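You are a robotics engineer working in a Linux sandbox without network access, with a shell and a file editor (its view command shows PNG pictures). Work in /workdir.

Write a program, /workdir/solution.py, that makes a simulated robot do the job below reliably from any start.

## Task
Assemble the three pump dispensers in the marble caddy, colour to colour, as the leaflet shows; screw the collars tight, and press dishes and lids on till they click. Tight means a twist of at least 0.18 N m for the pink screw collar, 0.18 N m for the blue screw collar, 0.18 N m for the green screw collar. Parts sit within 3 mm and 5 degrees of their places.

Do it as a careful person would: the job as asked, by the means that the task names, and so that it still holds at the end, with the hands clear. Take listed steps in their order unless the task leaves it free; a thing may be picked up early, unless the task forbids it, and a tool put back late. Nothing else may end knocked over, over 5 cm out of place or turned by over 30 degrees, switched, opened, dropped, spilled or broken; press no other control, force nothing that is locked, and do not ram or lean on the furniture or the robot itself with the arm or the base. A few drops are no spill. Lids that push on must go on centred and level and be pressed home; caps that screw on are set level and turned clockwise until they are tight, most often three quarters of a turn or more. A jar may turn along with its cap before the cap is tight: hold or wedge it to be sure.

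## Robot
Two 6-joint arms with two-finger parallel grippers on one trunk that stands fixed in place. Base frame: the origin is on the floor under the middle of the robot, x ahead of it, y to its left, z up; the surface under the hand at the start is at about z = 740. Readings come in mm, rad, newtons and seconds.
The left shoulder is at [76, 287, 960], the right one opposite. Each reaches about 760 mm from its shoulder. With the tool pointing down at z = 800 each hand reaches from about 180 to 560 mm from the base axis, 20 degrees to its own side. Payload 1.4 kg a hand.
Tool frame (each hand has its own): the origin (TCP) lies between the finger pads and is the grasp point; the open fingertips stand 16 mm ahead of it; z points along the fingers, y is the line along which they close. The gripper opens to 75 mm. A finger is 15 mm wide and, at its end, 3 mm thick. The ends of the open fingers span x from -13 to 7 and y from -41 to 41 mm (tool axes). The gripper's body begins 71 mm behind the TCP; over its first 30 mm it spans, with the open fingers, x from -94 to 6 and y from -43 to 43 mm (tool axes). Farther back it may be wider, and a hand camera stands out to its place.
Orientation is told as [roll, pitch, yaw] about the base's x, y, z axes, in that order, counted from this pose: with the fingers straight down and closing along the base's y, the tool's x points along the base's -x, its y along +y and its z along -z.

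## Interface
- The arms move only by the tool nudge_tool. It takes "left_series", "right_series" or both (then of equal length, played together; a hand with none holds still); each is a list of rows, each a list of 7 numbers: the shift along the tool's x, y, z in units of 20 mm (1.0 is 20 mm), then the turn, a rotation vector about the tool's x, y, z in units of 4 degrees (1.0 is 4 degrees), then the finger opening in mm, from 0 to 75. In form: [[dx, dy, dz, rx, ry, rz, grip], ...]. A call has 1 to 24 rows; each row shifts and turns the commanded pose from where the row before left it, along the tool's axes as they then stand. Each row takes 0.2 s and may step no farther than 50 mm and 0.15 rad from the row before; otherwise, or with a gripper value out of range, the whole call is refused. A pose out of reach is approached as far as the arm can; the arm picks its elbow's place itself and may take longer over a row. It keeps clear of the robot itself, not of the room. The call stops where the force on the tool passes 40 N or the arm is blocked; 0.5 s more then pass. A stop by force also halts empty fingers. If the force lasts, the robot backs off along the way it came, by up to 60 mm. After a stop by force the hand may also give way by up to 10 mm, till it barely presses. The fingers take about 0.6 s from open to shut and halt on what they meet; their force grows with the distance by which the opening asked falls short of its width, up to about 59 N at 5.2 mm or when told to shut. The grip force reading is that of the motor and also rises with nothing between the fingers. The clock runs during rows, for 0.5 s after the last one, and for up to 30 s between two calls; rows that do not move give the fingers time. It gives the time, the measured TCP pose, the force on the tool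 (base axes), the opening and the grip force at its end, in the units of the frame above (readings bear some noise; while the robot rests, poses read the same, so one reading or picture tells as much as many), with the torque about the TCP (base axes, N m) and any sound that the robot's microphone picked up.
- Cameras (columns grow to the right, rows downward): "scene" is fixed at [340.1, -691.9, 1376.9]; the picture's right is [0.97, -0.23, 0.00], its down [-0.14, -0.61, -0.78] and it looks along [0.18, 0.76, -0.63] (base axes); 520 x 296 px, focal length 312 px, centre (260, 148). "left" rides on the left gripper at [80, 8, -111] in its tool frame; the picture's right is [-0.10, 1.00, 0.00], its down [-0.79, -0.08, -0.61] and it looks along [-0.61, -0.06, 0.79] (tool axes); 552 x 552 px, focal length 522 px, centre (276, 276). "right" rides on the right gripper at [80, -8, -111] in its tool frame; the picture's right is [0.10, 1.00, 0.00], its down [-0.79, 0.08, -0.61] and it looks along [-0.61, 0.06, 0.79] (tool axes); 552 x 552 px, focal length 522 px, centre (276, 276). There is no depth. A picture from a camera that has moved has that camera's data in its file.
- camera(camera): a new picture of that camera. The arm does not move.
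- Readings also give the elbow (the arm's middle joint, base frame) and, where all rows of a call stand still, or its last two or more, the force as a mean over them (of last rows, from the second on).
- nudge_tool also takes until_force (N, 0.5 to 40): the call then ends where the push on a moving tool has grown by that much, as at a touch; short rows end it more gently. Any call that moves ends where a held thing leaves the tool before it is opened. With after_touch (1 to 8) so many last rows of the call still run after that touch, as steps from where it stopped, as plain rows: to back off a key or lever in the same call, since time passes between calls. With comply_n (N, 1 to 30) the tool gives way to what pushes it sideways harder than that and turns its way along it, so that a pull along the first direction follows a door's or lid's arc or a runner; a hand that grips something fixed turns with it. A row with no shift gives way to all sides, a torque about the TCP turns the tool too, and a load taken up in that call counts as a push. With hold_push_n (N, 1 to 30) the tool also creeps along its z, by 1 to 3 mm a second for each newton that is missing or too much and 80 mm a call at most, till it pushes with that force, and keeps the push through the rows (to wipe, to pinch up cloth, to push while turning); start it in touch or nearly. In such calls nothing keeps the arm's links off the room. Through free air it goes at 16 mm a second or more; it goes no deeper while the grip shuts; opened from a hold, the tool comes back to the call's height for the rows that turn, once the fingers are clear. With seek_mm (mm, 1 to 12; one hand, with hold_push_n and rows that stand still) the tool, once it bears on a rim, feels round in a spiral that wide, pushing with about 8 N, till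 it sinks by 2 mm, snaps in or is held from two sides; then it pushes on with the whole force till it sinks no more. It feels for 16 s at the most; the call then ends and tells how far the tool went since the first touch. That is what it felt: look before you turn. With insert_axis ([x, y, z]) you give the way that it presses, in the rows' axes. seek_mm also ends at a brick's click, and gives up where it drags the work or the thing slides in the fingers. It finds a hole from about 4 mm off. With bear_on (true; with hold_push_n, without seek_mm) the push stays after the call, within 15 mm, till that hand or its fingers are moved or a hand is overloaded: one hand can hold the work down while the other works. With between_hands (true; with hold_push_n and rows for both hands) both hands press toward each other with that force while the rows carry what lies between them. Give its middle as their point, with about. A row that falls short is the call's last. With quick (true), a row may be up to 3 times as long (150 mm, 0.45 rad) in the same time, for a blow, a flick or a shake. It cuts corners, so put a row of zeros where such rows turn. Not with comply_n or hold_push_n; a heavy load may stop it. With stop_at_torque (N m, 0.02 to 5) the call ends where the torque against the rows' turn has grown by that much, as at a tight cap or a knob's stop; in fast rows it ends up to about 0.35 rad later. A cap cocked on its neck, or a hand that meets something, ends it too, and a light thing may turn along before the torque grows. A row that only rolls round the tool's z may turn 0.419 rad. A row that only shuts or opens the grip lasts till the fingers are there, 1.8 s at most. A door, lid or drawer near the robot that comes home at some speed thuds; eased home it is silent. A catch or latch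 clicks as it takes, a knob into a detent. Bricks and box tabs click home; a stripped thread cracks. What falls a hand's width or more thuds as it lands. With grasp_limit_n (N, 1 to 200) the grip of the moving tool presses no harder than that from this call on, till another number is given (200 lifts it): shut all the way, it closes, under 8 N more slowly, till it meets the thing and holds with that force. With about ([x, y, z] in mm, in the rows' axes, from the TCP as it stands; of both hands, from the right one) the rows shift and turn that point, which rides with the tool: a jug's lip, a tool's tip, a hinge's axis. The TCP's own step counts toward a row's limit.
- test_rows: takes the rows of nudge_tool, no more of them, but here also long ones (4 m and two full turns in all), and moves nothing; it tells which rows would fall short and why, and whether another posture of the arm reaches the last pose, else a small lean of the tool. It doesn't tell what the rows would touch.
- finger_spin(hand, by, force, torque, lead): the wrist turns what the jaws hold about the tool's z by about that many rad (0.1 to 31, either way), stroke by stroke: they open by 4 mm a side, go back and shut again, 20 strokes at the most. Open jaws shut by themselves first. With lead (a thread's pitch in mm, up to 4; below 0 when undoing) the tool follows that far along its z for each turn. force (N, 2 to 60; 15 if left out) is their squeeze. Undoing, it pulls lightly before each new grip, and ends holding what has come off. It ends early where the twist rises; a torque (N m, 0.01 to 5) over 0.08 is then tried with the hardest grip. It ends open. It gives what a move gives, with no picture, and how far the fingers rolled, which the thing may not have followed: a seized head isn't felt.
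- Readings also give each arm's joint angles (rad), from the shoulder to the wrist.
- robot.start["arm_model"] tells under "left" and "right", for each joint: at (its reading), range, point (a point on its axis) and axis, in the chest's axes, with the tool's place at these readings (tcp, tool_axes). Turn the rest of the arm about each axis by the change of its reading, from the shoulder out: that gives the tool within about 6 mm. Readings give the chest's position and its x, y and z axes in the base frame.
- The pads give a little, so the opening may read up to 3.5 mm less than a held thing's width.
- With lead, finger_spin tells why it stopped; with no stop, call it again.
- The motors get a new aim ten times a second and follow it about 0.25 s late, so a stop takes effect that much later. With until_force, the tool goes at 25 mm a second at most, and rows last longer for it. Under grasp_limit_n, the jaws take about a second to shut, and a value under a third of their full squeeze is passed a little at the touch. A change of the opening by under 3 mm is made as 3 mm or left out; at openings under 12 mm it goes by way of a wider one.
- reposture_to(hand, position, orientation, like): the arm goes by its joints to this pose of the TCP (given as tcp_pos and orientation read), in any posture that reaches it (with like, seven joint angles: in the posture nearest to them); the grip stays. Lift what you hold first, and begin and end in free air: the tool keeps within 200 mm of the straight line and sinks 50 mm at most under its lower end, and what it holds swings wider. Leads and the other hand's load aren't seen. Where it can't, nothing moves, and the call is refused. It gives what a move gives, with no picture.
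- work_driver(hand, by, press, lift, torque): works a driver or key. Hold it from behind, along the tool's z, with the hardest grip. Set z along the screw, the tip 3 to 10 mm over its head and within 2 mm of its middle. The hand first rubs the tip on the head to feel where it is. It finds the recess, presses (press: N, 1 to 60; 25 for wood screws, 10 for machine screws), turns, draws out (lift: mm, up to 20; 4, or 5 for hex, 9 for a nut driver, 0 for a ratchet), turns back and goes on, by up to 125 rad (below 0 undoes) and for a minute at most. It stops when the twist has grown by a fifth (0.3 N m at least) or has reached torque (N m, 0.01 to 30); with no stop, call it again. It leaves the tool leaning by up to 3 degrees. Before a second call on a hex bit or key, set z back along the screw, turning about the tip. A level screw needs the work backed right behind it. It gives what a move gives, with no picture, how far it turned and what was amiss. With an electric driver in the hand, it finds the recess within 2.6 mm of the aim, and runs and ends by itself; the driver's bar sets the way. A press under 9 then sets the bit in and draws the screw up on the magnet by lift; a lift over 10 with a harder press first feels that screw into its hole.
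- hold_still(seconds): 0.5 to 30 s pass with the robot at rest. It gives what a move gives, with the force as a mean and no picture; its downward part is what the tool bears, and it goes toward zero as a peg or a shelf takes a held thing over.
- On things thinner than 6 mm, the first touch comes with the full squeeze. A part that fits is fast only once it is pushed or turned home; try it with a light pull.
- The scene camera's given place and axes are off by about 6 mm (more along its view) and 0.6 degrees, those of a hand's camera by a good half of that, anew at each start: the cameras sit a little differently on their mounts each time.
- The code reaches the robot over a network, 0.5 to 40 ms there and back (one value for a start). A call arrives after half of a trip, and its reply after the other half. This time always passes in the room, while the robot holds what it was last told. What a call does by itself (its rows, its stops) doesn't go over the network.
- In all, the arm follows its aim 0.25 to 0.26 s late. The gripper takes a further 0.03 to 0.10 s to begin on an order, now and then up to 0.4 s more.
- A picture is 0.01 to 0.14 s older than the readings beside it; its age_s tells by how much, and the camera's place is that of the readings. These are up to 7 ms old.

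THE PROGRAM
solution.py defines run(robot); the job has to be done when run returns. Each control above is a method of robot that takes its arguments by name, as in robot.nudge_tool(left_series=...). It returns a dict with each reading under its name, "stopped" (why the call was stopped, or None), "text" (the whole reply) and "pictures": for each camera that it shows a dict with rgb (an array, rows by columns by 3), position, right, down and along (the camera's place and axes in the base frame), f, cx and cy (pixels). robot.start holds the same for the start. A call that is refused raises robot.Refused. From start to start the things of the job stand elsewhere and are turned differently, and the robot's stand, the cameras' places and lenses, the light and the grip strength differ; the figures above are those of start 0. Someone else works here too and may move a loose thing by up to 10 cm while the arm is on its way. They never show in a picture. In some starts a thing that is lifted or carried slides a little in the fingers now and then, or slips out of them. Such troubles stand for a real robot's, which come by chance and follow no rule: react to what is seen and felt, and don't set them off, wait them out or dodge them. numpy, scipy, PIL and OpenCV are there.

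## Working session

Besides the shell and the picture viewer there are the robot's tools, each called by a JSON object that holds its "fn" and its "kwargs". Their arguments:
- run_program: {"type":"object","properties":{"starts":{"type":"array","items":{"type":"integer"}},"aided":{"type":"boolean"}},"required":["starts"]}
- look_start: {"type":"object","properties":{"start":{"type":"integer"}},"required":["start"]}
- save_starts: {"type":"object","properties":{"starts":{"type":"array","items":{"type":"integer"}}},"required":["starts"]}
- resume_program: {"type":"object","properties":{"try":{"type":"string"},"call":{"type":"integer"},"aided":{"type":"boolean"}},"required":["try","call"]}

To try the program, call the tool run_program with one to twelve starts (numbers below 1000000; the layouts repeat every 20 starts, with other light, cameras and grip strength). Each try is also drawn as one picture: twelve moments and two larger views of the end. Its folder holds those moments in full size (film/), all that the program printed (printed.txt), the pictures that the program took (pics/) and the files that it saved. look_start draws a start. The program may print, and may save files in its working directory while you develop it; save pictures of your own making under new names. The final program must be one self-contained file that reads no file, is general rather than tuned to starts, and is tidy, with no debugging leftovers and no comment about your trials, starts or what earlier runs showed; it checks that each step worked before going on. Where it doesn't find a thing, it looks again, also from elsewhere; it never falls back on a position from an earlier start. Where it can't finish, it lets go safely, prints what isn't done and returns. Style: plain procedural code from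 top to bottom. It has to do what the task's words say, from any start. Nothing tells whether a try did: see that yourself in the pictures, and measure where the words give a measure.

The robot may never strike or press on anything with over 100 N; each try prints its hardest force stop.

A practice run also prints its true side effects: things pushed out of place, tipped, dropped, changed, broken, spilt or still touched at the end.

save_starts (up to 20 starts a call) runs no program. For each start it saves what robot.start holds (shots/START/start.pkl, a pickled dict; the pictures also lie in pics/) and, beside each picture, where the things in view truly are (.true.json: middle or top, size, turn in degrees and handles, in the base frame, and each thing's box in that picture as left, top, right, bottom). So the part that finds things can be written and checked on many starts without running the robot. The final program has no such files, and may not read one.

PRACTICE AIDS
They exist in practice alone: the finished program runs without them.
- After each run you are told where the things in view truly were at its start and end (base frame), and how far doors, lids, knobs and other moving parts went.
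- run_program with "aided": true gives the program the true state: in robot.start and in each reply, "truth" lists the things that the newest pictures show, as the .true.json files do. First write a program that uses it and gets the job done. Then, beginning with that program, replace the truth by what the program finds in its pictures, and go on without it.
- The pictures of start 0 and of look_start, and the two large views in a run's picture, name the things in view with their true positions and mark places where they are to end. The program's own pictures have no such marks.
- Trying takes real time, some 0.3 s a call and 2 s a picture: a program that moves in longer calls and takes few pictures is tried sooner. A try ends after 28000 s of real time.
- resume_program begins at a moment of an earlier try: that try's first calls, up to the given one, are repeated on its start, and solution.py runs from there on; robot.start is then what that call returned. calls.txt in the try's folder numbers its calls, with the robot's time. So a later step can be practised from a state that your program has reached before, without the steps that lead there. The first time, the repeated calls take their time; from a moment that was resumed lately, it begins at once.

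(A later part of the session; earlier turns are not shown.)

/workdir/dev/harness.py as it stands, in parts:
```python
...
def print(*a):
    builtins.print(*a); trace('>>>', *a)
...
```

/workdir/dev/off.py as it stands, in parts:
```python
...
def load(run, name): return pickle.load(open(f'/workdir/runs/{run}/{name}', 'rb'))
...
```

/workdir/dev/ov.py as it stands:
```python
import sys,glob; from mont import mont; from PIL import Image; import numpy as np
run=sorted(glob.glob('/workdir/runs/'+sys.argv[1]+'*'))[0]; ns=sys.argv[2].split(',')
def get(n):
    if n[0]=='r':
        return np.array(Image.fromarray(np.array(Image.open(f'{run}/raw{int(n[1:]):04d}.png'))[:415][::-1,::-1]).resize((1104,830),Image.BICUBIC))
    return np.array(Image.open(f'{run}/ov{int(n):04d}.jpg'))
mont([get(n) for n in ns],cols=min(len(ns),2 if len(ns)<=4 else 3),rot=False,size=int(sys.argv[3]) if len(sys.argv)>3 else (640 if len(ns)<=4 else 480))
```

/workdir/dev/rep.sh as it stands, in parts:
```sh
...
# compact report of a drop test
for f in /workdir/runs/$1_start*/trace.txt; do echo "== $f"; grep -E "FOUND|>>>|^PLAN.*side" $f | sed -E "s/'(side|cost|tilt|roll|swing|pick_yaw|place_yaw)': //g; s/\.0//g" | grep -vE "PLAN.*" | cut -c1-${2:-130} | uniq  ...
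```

{"fn": "run_program", "kwargs": {"starts": [0,1,2,4,7,8], "aided": true}}

```text
start 0: the program ran to its end; ended at 1150 s after 509 calls; force stops 0; side effects: none; picture: runs/028_start0/film.png
truly, at the start (base frame, mm): marble dispenser caddy middle [483.0, 40.0, 753.0], turned -90.0 degrees; pink square bottle middle [493.0, 342.0, 789.0], turned -108.0 degrees; pink pump core middle [365.0, 306.0, 795.0], turned -108.0 degrees; blue square bottle middle [469.0, 271.0, 789.0], turned -108.0 degrees; green square bottle middle [517.0, 414.0, 789.0], turned -108.0 degrees; pink screw collar middle [367.0, -167.0, 758.0], turned -93.0 degrees; steel pump dish middle [445.0, -171.0, 757.0], turned -93.0 degrees; pink dust lid middle [514.0, -325.0, 767.0], turned -93.0 degrees; blue screw collar middle [363.0, -242.0, 758.0], turned -93.0 degrees; steel pump dish middle [440.0, -246.0, 757.0], turned -93.0 degrees; blue dust lid middle [522.0, -175.0, 767.0], turned -93.0 degrees; green screw collar middle [358.0, -317.0, 758.0], turned -93.0 degrees; steel pump dish middle [436.0, -321.0, 757.0], turned -93.0 degrees; green dust lid middle [518.0, -250.0, 767.0], turned -93.0 degrees; right pump dispenser parts board middle [440.0, -246.0, 744.0], turned -93.0 degrees; left pump dispenser parts board middle [445.0, 358.0, 762.0], turned -108.0 degrees
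truly, at the end (base frame, mm): marble dispenser caddy middle [483.0, 40.0, 753.0], turned -90.0 degrees; pink square bottle middle [487.0, 108.0, 789.0], turned -90.0 degrees; pink pump core middle [487.0, 108.0, 813.0], turned -71.0 degrees; blue square bottle middle [300.0, 187.0, 764.0], turned 83.0 degrees; green square bottle middle [487.0, -28.0, 789.0], turned -90.0 degrees; green pump core middle [488.0, -28.0, 813.0], turned 93.0 degrees; pink screw collar middle [367.0, -167.0, 758.0], turned -93.0 degrees; steel pump dish middle [445.0, -171.0, 757.0], turned -93.0 degrees; pink dust lid middle [514.0, -325.0, 767.0], turned -93.0 degrees; blue screw collar middle [363.0, -242.0, 758.0], turned -93.0 degrees; steel pump dish middle [440.0, -246.0, 757.0], turned -93.0 degrees; blue dust lid middle [522.0, -175.0, 767.0], turned -93.0 degrees; green screw collar middle [358.0, -317.0, 758.0], turned -93.0 degrees; steel pump dish middle [436.0, -321.0, 757.0], turned -93.0 degrees; green dust lid middle [518.0, -250.0, 767.0], turned -93.0 degrees; left pump dispenser parts board middle [445.0, 358.0, 762.0], turned -108.0 degrees
dropped green bottle u=0.2
the left hand did not get through (held back)
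dropped blue bottle u=0.4
the blue bottle can't be found
the blue bottle can't be found
the blue bottle can't be found
the blue bottle can't be found
dropped pink bottle u=0.0
the blue bottle can't be found
the right hand did not get through (out of reach)
the right hand did not get through (out of reach)
the right hand did not get through (out of reach)
the right hand did not get through (out of reach)
dropped green core u=0.4
dropped pink core u=0.4
enough
Not fitted: blue bottle, blue core, pink collar, blue collar, green collar, pink dish, blue dish, green dish, pink lid, blue lid, green lid
cpu 298 calls 509

start 1: the program ran to its end; ended at 1022 s after 505 calls; force stops 0; side effects: none; picture: runs/028_start1/film.png
truly, at the start (base frame, mm): marble dispenser caddy middle [483.0, 40.0, 753.0], turned -90.0 degrees; pink square bottle middle [500.0, 363.0, 789.0], turned -98.0 degrees; pink pump core middle [380.0, 304.0, 795.0], turned -98.0 degrees; blue square bottle middle [489.0, 289.0, 789.0], turned -98.0 degrees; blue pump core middle [401.0, 453.0, 795.0], turned -98.0 degrees; green square bottle middle [510.0, 437.0, 789.0], turned -98.0 degrees; green pump core middle [391.0, 378.0, 795.0], turned -98.0 degrees; pink screw collar middle [365.0, -177.0, 758.0], turned -90.0 degrees; steel pump dish middle [443.0, -177.0, 757.0], turned -90.0 degrees; pink dust lid middle [521.0, -327.0, 767.0], turned -90.0 degrees; blue screw collar middle [365.0, -252.0, 758.0], turned -90.0 degrees; steel pump dish middle [443.0, -252.0, 757.0], turned -90.0 degrees; blue dust lid middle [521.0, -177.0, 767.0], turned -90.0 degrees; green screw collar middle [365.0, -327.0, 758.0], turned -90.0 degrees; steel pump dish middle [443.0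, -327.0, 757.0], turned -90.0 degrees; green dust lid middle [521.0, -252.0, 767.0], turned -90.0 degrees
truly, at the end (base frame, mm): marble dispenser caddy middle [483.0, 40.0, 753.0], turned -90.0 degrees; pink square bottle middle [487.0, 108.0, 789.0], turned -90.0 degrees; pink pump core middle [486.0, 108.0, 813.0], turned 4.0 degrees; blue square bottle middle [487.0, 40.0, 789.0], turned 90.0 degrees; blue pump core middle [488.0, 41.0, 813.0], turned 118.0 degrees; green square bottle middle [487.0, -28.0, 789.0], turned 0.0 degrees; green pump core middle [487.0, -27.0, 813.0], turned 88.0 degrees; pink screw collar middle [365.0, -177.0, 758.0], turned -90.0 degrees; steel pump dish middle [443.0, -177.0, 757.0], turned -90.0 degrees; pink dust lid middle [521.0, -327.0, 767.0], turned -90.0 degrees; blue screw collar middle [365.0, -252.0, 758.0], turned -90.0 degrees; steel pump dish middle [443.0, -252.0, 757.0], turned -90.0 degrees; blue dust lid middle [521.0, -177.0, 767.0], turned -90.0 degrees; green screw collar middle [365.0, -327.0, 758.0], turned -90.0 degrees; steel pump dish middle [443.0, -327.0, 757.0], turned -90.0 degrees; green dust lid middle [521.0, -252.0, 767.0], turned -90.0 degrees
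dropped green bottle u=0.4
dropped blue bottle u=0.4
dropped pink bottle u=0.4
dropped green core u=0.4
dropped blue core u=0.0
dropped pink core u=0.0
enough
Not fitted: pink collar, blue collar, green collar, pink dish, blue dish, green dish, pink lid, blue lid, green lid
cpu 165 calls 505

start 2: the program ran to its end; ended at 1376 s after 512 calls; force stops 0; side effects: none; picture: runs/028_start2/film.png
truly, at the start (base frame, mm): marble dispenser caddy middle [483.0, 40.0, 753.0], turned -90.0 degrees; pink square bottle middle [493.0, 366.0, 789.0], turned -89.0 degrees; pink pump core middle [384.0, 290.0, 795.0], turned -89.0 degrees; blue square bottle middle [494.0, 291.0, 789.0], turned -89.0 degrees; pink screw collar middle [342.0, -175.0, 758.0], turned -87.0 degrees; steel pump dish middle [420.0, -170.0, 757.0], turned -87.0 degrees; pink dust lid middle [506.0, -316.0, 767.0], turned -87.0 degrees; blue screw collar middle [346.0, -250.0, 758.0], turned -87.0 degrees; steel pump dish middle [424.0, -245.0, 757.0], turned -87.0 degrees; blue dust lid middle [497.0, -166.0, 767.0], turned -87.0 degrees; green screw collar middle [351.0, -325.0, 758.0], turned -87.0 degrees; steel pump dish middle [428.0, -320.0, 757.0], turned -87.0 degrees; green dust lid middle [502.0, -241.0, 767.0], turned -87.0 degrees; right pump dispenser parts board middle [424.0, -245.0, 744.0], turned -87.0 degrees; left pump dispenser parts board middle [443.0, 366.0, 762.0], turned -89.0 degrees
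truly, at the end (base frame, mm): marble dispenser caddy middle [483.0, 40.0, 753.0], turned -90.0 degrees; pink square bottle middle [471.0, 175.0, 764.0], turned -89.0 degrees; blue square bottle middle [487.0, 40.0, 789.0], turned -90.0 degrees; blue pump core middle [487.0, 40.0, 813.0], turned -139.0 degrees; green square bottle middle [487.0, -28.0, 789.0], turned -90.0 degrees; green pump core middle [487.0, -28.0, 813.0], turned -103.0 degrees; pink screw collar middle [342.0, -175.0, 758.0], turned -87.0 degrees; steel pump dish middle [420.0, -170.0, 757.0], turned -87.0 degrees; pink dust lid middle [506.0, -316.0, 767.0], turned -87.0 degrees; blue screw collar middle [346.0, -250.0, 758.0], turned -87.0 degrees; steel pump dish middle [424.0, -245.0, 757.0], turned -87.0 degrees; blue dust lid middle [497.0, -166.0, 767.0], turned -87.0 degrees; green screw collar middle [351.0, -325.0, 758.0], turned -87.0 degrees; steel pump dish middle [428.0, -320.0, 757.0], turned -87.0 degrees; green dust lid middle [502.0, -241.0, 767.0], turned -87.0 degrees; left pump dispenser parts board middle [443.0, 365.0, 762.0], turned -89.0 degrees
dropped green bottle u=0.6
there is no way to take the green bottle to its place
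there is no way to take the green bottle to its place
there is no way to take the green bottle to its place
there is no way to take the green bottle to its place
dropped blue bottle u=0.6
dropped pink bottle u=0.6
there is no way to take the pink bottle to its place
there is no way to take the pink bottle to its place
there is no way to take the pink bottle to its place
there is no way to take the pink bottle to its place
the pink bottle is not where it was
the fingers missed the pink bottle
the fingers missed the pink bottle
the pink bottle can't be found
the pink bottle can't be found
dropped green core u=0.4
dropped blue core u=0.0
enough
Not fitted: pink bottle, pink core, pink collar, blue collar, green collar, pink dish, blue dish, green dish, pink lid, blue lid, green lid
cpu 773 calls 512

start 4: the program ran to its end; ended at 850 s after 440 calls; force stops 0; side effects: none; picture: runs/028_start4/film.png
truly, at the start (base frame, mm): marble dispenser caddy middle [483.0, 40.0, 753.0], turned -90.0 degrees; pink square bottle middle [518.0, 350.0, 789.0], turned -93.0 degrees; pink pump core middle [404.0, 282.0, 795.0], turned -93.0 degrees; blue square bottle middle [514.0, 275.0, 789.0], turned -93.0 degrees; blue pump core middle [413.0, 431.0, 795.0], turned -93.0 degrees; green square bottle middle [523.0, 425.0, 789.0], turned -93.0 degrees; green pump core middle [409.0, 356.0, 795.0], turned -93.0 degrees; pink screw collar middle [366.0, -170.0, 758.0], turned -93.0 degrees; steel pump dish middle [444.0, -174.0, 757.0], turned -93.0 degrees; pink dust lid middle [515.0, -328.0, 767.0], turned -93.0 degrees; blue screw collar middle [363.0, -245.0, 758.0], turned -93.0 degrees; steel pump dish middle [440.0, -249.0, 757.0], turned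 -93.0 degrees; blue dust lid middle [522.0, -178.0, 767.0], turned -93.0 degrees; green screw collar middle [359.0, -320.0, 758.0], turned -93.0 degrees; steel pump dish middle [437.0, -324.0, 757.0], turned -93.0 degrees; green dust lid middle [518.0, -253.0, 767.0], turned -93.0 degrees
truly, at the end (base frame, mm): marble dispenser caddy middle [483.0, 40.0, 753.0], turned -90.0 degrees; pink square bottle middle [487.0, 108.0, 789.0], turned 90.0 degrees; pink pump core middle [614.0, 250.0, 750.0], turned -88.0 degrees; blue square bottle middle [487.0, 40.0, 789.0], turned -90.0 degrees; blue pump core middle [487.0, 41.0, 813.0], turned 148.0 degrees; green square bottle middle [487.0, -28.0, 789.0], turned -91.0 degrees; green pump core middle [488.0, -28.0, 813.0], turned -116.0 degrees; pink screw collar middle [366.0, -170.0, 758.0], turned -93.0 degrees; steel pump dish middle [444.0, -174.0, 757.0], turned -93.0 degrees; pink dust lid middle [515.0, -328.0, 767.0], turned -93.0 degrees; blue screw collar middle [363.0, -245.0, 758.0], turned -93.0 degrees; steel pump dish middle [440.0, -249.0, 757.0], turned -93.0 degrees; blue dust lid middle [522.0, -178.0, 767.0], turned -93.0 degrees; green screw collar middle [359.0, -320.0, 758.0], turned -93.0 degrees; steel pump dish middle [437.0, -324.0, 757.0], turned -93.0 degrees; green dust lid middle [518.0, -253.0, 767.0], turned -93.0 degrees
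the green bottle is not in the fingers as it should be
dropped green bottle u=0.0
dropped blue bottle u=0.4
dropped pink bottle u=0.6
dropped green core u=0.2
dropped blue core u=0.2
dropped pink core u=0.2
the left hand can't reach that far
the left hand can't reach that far
the left hand can't reach that far
the left hand can't reach that far
the left hand can't reach that far
the left hand can't reach that far
the left hand can't reach that far
the left hand can't reach that far
the left hand can't reach that far
enough
the left hand can't reach that far
Not fitted: pink core, pink collar, blue collar, green collar, pink dish, blue dish, green dish, pink lid, blue lid, green lid
cpu 136 calls 440

start 7: the program ran to its end; ended at 318 s after 166 calls; force stops 0; side effects: none; picture: runs/028_start7/film.png
truly, at the start (base frame, mm): marble dispenser caddy middle [483.0, 40.0, 753.0], turned -90.0 degrees; pink square bottle middle [487.0, 358.0, 789.0], turned -110.0 degrees; pink pump core middle [359.0, 325.0, 795.0], turned -110.0 degrees; blue square bottle middle [462.0, 288.0, 789.0], turned -110.0 degrees; blue pump core middle [409.0, 466.0, 795.0], turned -110.0 degrees; green square bottle middle [513.0, 429.0, 789.0], turned -110.0 degrees; green pump core middle [384.0, 395.0, 795.0], turned -110.0 degrees; pink screw collar middle [365.0, -177.0, 758.0], turned -90.0 degrees; steel pump dish middle [443.0, -177.0, 757.0], turned -90.0 degrees; pink dust lid middle [521.0, -327.0, 767.0], turned -90.0 degrees; blue screw collar middle [365.0, -252.0, 758.0], turned -90.0 degrees; steel pump dish middle [443.0, -252.0, 757.0], turned -90.0 degrees; blue dust lid middle [521.0, -177.0, 767.0], turned -90.0 degrees; green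 screw collar middle [365.0, -327.0, 758.0], turned -90.0 degrees; steel pump dish middle [443.0, -327.0, 757.0], turned -90.0 degrees; green dust lid middle [521.0, -252.0, 767.0], turned -90.0 degrees
truly, at the end (base frame, mm): marble dispenser caddy middle [483.0, 40.0, 753.0], turned -90.0 degrees; pink square bottle middle [408.0, 288.0, 772.0], turned -109.0 degrees; pink pump core middle [359.0, 325.0, 795.0], turned -110.0 degrees; blue square bottle middle [487.0, 40.0, 789.0], turned 0.0 degrees; blue pump core middle [409.0, 466.0, 795.0], turned -110.0 degrees; green square bottle middle [487.0, -28.0, 789.0], turned -91.0 degrees; green pump core middle [384.0, 395.0, 795.0], turned -110.0 degrees; pink screw collar middle [365.0, -177.0, 758.0], turned -90.0 degrees; steel pump dish middle [443.0, -177.0, 757.0], turned -90.0 degrees; pink dust lid middle [521.0, -327.0, 767.0], turned -90.0 degrees; blue screw collar middle [365.0, -252.0, 758.0], turned -90.0 degrees; steel pump dish middle [443.0, -252.0, 757.0], turned -90.0 degrees; blue dust lid middle [521.0, -177.0, 767.0], turned -90.0 degrees; green screw collar middle [365.0, -327.0, 758.0], turned -90.0 degrees; steel pump dish middle [443.0, -327.0, 757.0], turned -90.0 degrees; green dust lid middle [521.0, -252.0, 767.0], turned -90.0 degrees
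dropped green bottle u=0.0
dropped blue bottle u=0.2
dropped pink bottle u=0.4
the left hand can't reach that far
the left hand can't reach that far
the left hand can't reach that far
the left hand can't reach that far
the left hand can't reach that far
the left hand can't reach that far
the left hand can't reach that far
the left hand can't reach that far
the left hand can't reach that far
the left hand can't reach that far
the left hand can't reach that far
the left hand can't reach that far
the left hand can't reach that far
the left hand can't reach that far
the left hand can't reach that far
the left hand can't reach that far
the left hand can't reach that far
the left hand can't reach that far
the left hand can't reach that far
the left hand can't reach that far
the left hand can't reach that far
the left hand can't reach that far
the left hand can't reach that far
the left hand can't reach that far
the left hand can't reach that far
the left hand can't reach that far
the left hand can't reach that far
the left hand can't reach that far
the left hand can't reach that far
the left hand can't reach that far
Not fitted: pink bottle, pink core, blue core, green core, pink collar, blue collar, green collar, pink dish, blue dish, green dish, pink lid, blue lid, green lid
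cpu 51 calls 166

start 8: the program ran to its end; ended at 1056 s after 522 calls; force stops 0; side effects: none; picture: runs/028_start8/film.png
truly, at the start (base frame, mm): marble dispenser caddy middle [483.0, 40.0, 753.0], turned -90.0 degrees; pink square bottle middle [490.0, 316.0, 789.0], turned -109.0 degrees; pink pump core middle [361.0, 282.0, 795.0], turned -109.0 degrees; blue square bottle middle [465.0, 245.0, 789.0], turned -109.0 degrees; green square bottle middle [515.0, 387.0, 789.0], turned -109.0 degrees; pink screw collar middle [365.0, -177.0, 758.0], turned -90.0 degrees; steel pump dish middle [443.0, -177.0, 757.0], turned -90.0 degrees; pink dust lid middle [521.0, -327.0, 767.0], turned -90.0 degrees; blue screw collar middle [365.0, -252.0, 758.0], turned -90.0 degrees; steel pump dish middle [443.0, -252.0, 757.0], turned -90.0 degrees; blue dust lid middle [521.0, -177.0, 767.0], turned -90.0 degrees; green screw collar middle [365.0, -327.0, 758.0], turned -90.0 degrees; steel pump dish middle [443.0, -327.0, 757.0], turned -90.0 degrees; green dust lid middle [521.0, -252.0, 767.0], turned -90.0 degrees; right pump dispenser parts board middle [443.0, -252.0, 744.0], turned -90.0 degrees; left pump dispenser parts board middle [443.0, 333.0, 762.0], turned -109.0 degrees
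truly, at the end (base frame, mm): marble dispenser caddy middle [483.0, 40.0, 753.0], turned -90.0 degrees; pink square bottle middle [487.0, 108.0, 789.0], turned 90.0 degrees; pink pump core middle [310.0, 330.0, 752.0], turned 117.0 degrees; blue square bottle middle [487.0, 40.0, 789.0], turned 0.0 degrees; blue pump core middle [487.0, 40.0, 813.0], turned 77.0 degrees; green square bottle middle [487.0, -28.0, 789.0], turned -90.0 degrees; green pump core middle [399.0, 142.0, 756.0], turned -96.0 degrees; pink screw collar middle [365.0, -177.0, 758.0], turned -90.0 degrees; steel pump dish middle [443.0, -177.0, 757.0], turned -90.0 degrees; pink dust lid middle [521.0, -327.0, 767.0], turned -90.0 degrees; blue screw collar middle [365.0, -252.0, 758.0], turned -90.0 degrees; steel pump dish middle [443.0, -252.0, 757.0], turned -90.0 degrees; blue dust lid middle [521.0, -177.0, 767.0], turned -90.0 degrees; green screw collar middle [365.0, -327.0, 758.0], turned -90.0 degrees; steel pump dish middle [443.0, -327.0, 757.0], turned -90.0 degrees; green dust lid middle [521.0, -252.0, 767.0], turned -90.0 degrees
dropped green bottle u=0.0
dropped blue bottle u=0.6
dropped pink bottle u=0.4
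dropped green core u=0.6
there is no way to take the green core to its place
there is no way to take the green core to its place
there is no way to take the green core to its place
the green core can't be found
dropped blue core u=0.0
dropped pink core u=0.0
the right hand did not get through (out of reach)
the right hand did not get through (out of reach)
the right hand did not get through (out of reach)
the right hand did not get through (out of reach)
the left hand did not get through (out of reach)
the left hand did not get through (out of reach)
the left hand did not get through (out of reach)
the left hand did not get through (out of reach)
the left hand did not get through (out of reach)
the right hand did not get through (out of reach)
the right hand did not get through (out of reach)
the right hand did not get through (out of reach)
the right hand did not get through (out of reach)
the right hand did not get through (out of reach)
enough
Not fitted: pink core, green core, pink collar, blue collar, green collar, pink dish, blue dish, green dish, pink lid, blue lid, green lid
cpu 221 calls 522
```

```bash
cd /workdir && sq(){ sed -E "s/'(side|cost|tilt|roll|swing|pick_yaw|place_yaw)': //g; s/\.0\b//g" | cut -c1-140; }; echo S4a; awk '/CHECKPOINT bottle_green/,/DROP green bottle/' runs/028_start4/trace.txt | sq | head -24; echo S4b; awk '/DROP pink core/,0' runs/028_start4/trace.txt | grep -v "spot\|None"| sq | head -22 | tail -14; echo S7;  awk '/DROP pink bottle/,0' runs/028_start7/trace.txt | grep -v "spot\|None"| sq | head -20; echo S0; awk '/DROP green bottle/,/CHECKPOINT bottle_blue/' runs/028_start0/trace.txt | grep -v "spot\|None"| sq | grep -B12 -A3 "held back"
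```

```text
S4a
CHECKPOINT bottle_green 48
PLAN green bottle {'left', 6.9, 30, 0, 0, -3.3, -0.2} 0.4s
 #50 t=107 tool [514.95 424.72 866.6 ] open 69.8
     green bottle ok q 0.64 n 83 tint 1.00 [-0 -0.1 1 | -0 -0.4 -0.3]
 #52 t=110 tool [510.58 425.18 830.41] open 69.8
     green bottle ok q 0.77 n 155 tint 1.00 [-0.1 0.9 0.4 | 0.7 -0.4 0.2]
 #54 t=112 tool [510.16 425.61 810.75] open 69.8
     green bottle ok q 0.85 n 195 tint 1.00 [-0.4 -0.1 -0.1 | 0.6 -0.3 0]
  grip 47.6 33.4 part in tool [ 0.03 -0.25  0.73]
 #56 t=114 tool [510.33 425.3  809.77] open 47.6
     green bottle ok q 0.88 n 183 tint 1.00 [0.6 0.3 0.3 | 0.3 -0.2 0.2]
 #58 t=117 tool [506.93 424.39 843.46] open 47.2
     green bottle FAIL q 0.33 n 83 tint 0.00 [0.7 -0.5 5.3 | -0.1 -0.9 -1]
     green bottle FAIL q 0.42 n 90 tint 0.00 [9.7 -0 2.1 | -1.1 7.8 -2.7]
>>> the green bottle is not in the fingers as it should be
  !61 None thud
DROP green bottle 0 10 [508.25 425.26 932.84]
S4b
>>> the left hand can't reach that far
>>> the left hand can't reach that far
>>> the left hand can't reach that far
>>> the left hand can't reach that far
CHECKPOINT core_pink 440
>>> the left hand can't reach that far
>>> the left hand can't reach that far
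>>> the left hand can't reach that far
>>> the left hand can't reach that far
>>> the left hand can't reach that far
>>> enough
>>> the left hand can't reach that far
>>> Not fitted: pink core, pink collar, blue collar, green collar, pink dish, blue dish, green dish, pink lid, blue lid, green lid
>>> cpu 136 calls 440
S7
DROP pink bottle 0.4 14 [480.91 269.25 930.51]
>>> dropped pink bottle u=0.4
>>> the left hand can't reach that far
>>> the left hand can't reach that far
>>> the left hand can't reach that far
>>> the left hand can't reach that far
CHECKPOINT bottle_pink 166
>>> the left hand can't reach that far
>>> the left hand can't reach that far
>>> the left hand can't reach that far
>>> the left hand can't reach that far
>>> the left hand can't reach that far
CHECKPOINT core_green 166
PLAN green core {'left', 8.9, 50, 0, 0, -41.9, -37.3} 2.4s
>>> the left hand can't reach that far
>>> the left hand can't reach that far
>>> the left hand can't reach that far
>>> the left hand can't reach that far
>>> the left hand can't reach that far
CHECKPOINT core_blue 166
S0
     green bottle ok q 0.90 n 166 tint 1.00 [-2.2 -0.7 1 | -0.5 0.1 0.1]
 #95 t=197 tool [342.51  12.01 792.17] open 70
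     green bottle ok q 0.89 n 169 tint 1.00 [-0.2 -0.3 -2.3 | 0.8 -1.1 -0.2]
 #97 t=199 tool [343.9    9.48 777.74] open 69.8
     green bottle ok q 0.90 n 172 tint 1.00 [-0.3 -0.9 -0.1 | 0.2 0.2 -0.1]
 #99 t=201 tool [344.02   9.33 775.87] open 69.8
     green bottle ok q 0.84 n 158 tint 1.00 [-0 -0.4 1.3 | -0.7 0.8 -0]
 #101 t=203 tool [344.06   9.53 775.59] open 69.5
     green bottle ok q 0.84 n 158 tint 1.00 [0.1 -0.1 -0.3 | -0 -0 0]
  grip 48.2 34.9 part in tool [-2.04  0.25  4.39]
 #104 t=207 tool [348.87   4.91 776.2 ] open 48.2
     green bottle ok q 0.88 n 154 tint 1.00 [2.5 -2.8 -0.1 | 0.1 0.2 -2.9]
>>> the left hand did not get through (held back)
 #108 t=217 tool [274.13 -23.41 924.58] open 48
     green bottle ok q 0.87 n 153 tint 1.00 [0.2 -0.1 -0.1 | -0.2 -0 -0]
     caddy ok q 0.99 n 154 tint 1.00 [0.2 -0.9 -0.4 | -0.2 0.1 0]
```

```bash
cd /workdir && sq(){ sed -E "s/'(side|cost|tilt|roll|swing|pick_yaw|place_yaw)': //g; s/\.0\b//g" | cut -c1-140; }; awk '/DROP pink core/,0' runs/028_start4/trace.txt | grep -v "spot\|None"| sq | head -8; ./py - <<'E'
import pickle, numpy as np
for run in ('028_start4','028_start7'):
    L=pickle.load(open(f'/workdir/runs/{run}/log.pkl','rb'))
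    for name,kw,rep in L[-7:]:
        if name=='nudge_tool': print(rep['n'],rep['left_tcp_pos'],np.round(rep['left_joint angles'],2),rep['left_orientation'],rep['left_opening'])
for run in ('028_start0','028_start8'):
    L=pickle.load(open(f'/workdir/runs/{run}/log.pkl','rb')); k=0
    for name,kw,rep in L:
        if name=='nudge_tool' and 'out of reach' in rep['text'] and k<2: k+=1; print(run,rep['n'],[l for l in rep['text'].split('\n') if 'reach' in l][0][:260],rep['right_tcp_pos'],rep['left_tcp_pos'])
E
./py dev/ov.py 028_start4 r56,r58 500
```

```text
DROP pink core 0.2 21 [410.12 248.41 970.77]
>>> dropped pink core u=0.2
>>> the left hand can't reach that far
>>> the left hand can't reach that far
>>> the left hand can't reach that far
>>> the left hand can't reach that far
CHECKPOINT core_pink 440
>>> the left hand can't reach that far
435 [418.6, 252.2, 958.6] [0.14 0.22 0.   1.66 0.95 1.6  0.03] [0.014, -0.316, -0.108] 11.7
436 [417.9, 250.9, 971.2] [0.13 0.6  0.   1.1  1.5  1.57 0.02] [0.003, 0.054, -0.112] 11.7
437 [418.4, 251.3, 971.0] [0.13 0.6  0.   1.09 1.51 1.57 0.02] [0.0, 0.056, -0.112] 17.9
438 [418.7, 251.5, 970.8] [0.13 0.6  0.   1.09 1.5  1.57 0.02] [-0.002, 0.054, -0.115] 74.9
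439 [418.4, 251.5, 970.6] [0.13 0.6  0.   1.09 1.51 1.57 0.02] [-0.002, 0.058, -0.112] 0.0
440 [418.4, 251.5, 970.6] [0.13 0.6  0.   1.09 1.51 1.57 0.02] [-0.002, 0.058, -0.112] 26.1
161 [483.1, 260.3, 916.7] [ 0.1   0.56  0.    1.35  1.    1.52 -0.19] [0.002, -0.24, -0.288] 47.6
162 [484.1, 260.1, 929.7] [ 0.12  0.84  0.    0.83  1.46  1.58 -0.18] [0.011, -0.01, -0.29] 47.6
163 [484.7, 260.4, 930.1] [ 0.12  0.84  0.    0.83  1.46  1.59 -0.17] [0.019, -0.01, -0.29] 53.4
164 [483.5, 260.5, 930.4] [ 0.12  0.84  0.    0.83  1.46  1.59 -0.17] [0.018, -0.005, -0.291] 74.5
165 [483.4, 260.7, 930.2] [ 0.12  0.84  0.    0.83  1.47  1.59 -0.17] [0.017, -0.002, -0.29] 0.0
166 [483.8, 260.5, 929.7] [ 0.12  0.84  0.    0.83  1.46  1.59 -0.17] [0.017, -0.004, -0.29] 60.6
028_start0 285 right hand out of reach, approached as far as the arm can: row 24 (row 24: the arm would meet the robot's body; short by 10.0 mm and 0.0 rad) [285.4, 197.5, 879.0] [303.9, 329.0, 984.7]
028_start0 295 right hand out of reach, approached as far as the arm can: row 8 (row 8: the arm would meet the other arm; short by 4.0 mm and 0.07 rad) [311.0, 163.7, 887.0] [304.3, 329.3, 985.8]
028_start8 410 right hand out of reach, approached as far as the arm can: row 10 (row 10: the arm would meet the robot's body; short by 15.0 mm and 0.0 rad) [267.4, 320.9, 853.8] [321.9, 329.0, 989.2]
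028_start8 424 right hand out of reach, approached as far as the arm can: row 9 (row 9: the arm would meet the other arm; short by 8.0 mm and 0.035 rad) [176.6, 286.6, 904.7] [325.4, 328.4, 990.5]
```

View /tmp/a.png

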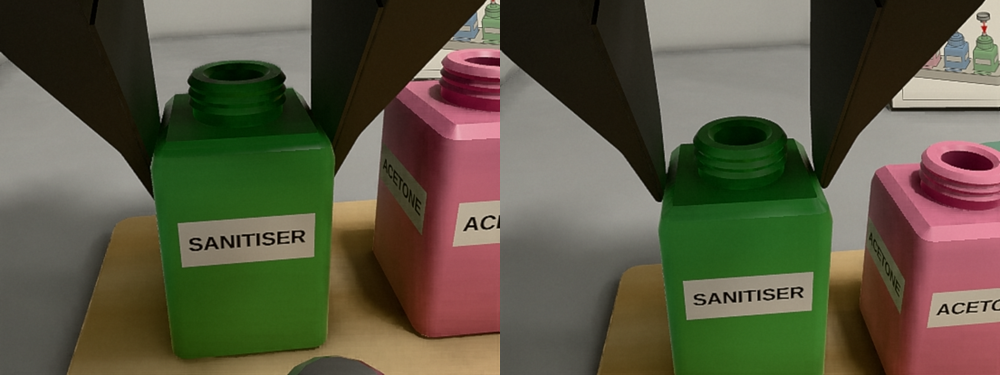

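```bash
cd /workdir; ls; wc -l dev/p?.py; cat dev/build.sh
```

```text
__pycache__
dev
pics
py
runs
shots
solution.py
start0
  447 dev/p1.py
  261 dev/p2.py
  323 dev/p3.py
  155 dev/p4.py
  241 dev/p5.py
  135 dev/p6.py
 1562 total
#!/bin/bash
cd /workdir/dev; cat p[0-9].py "$@" > ../solution.py
```

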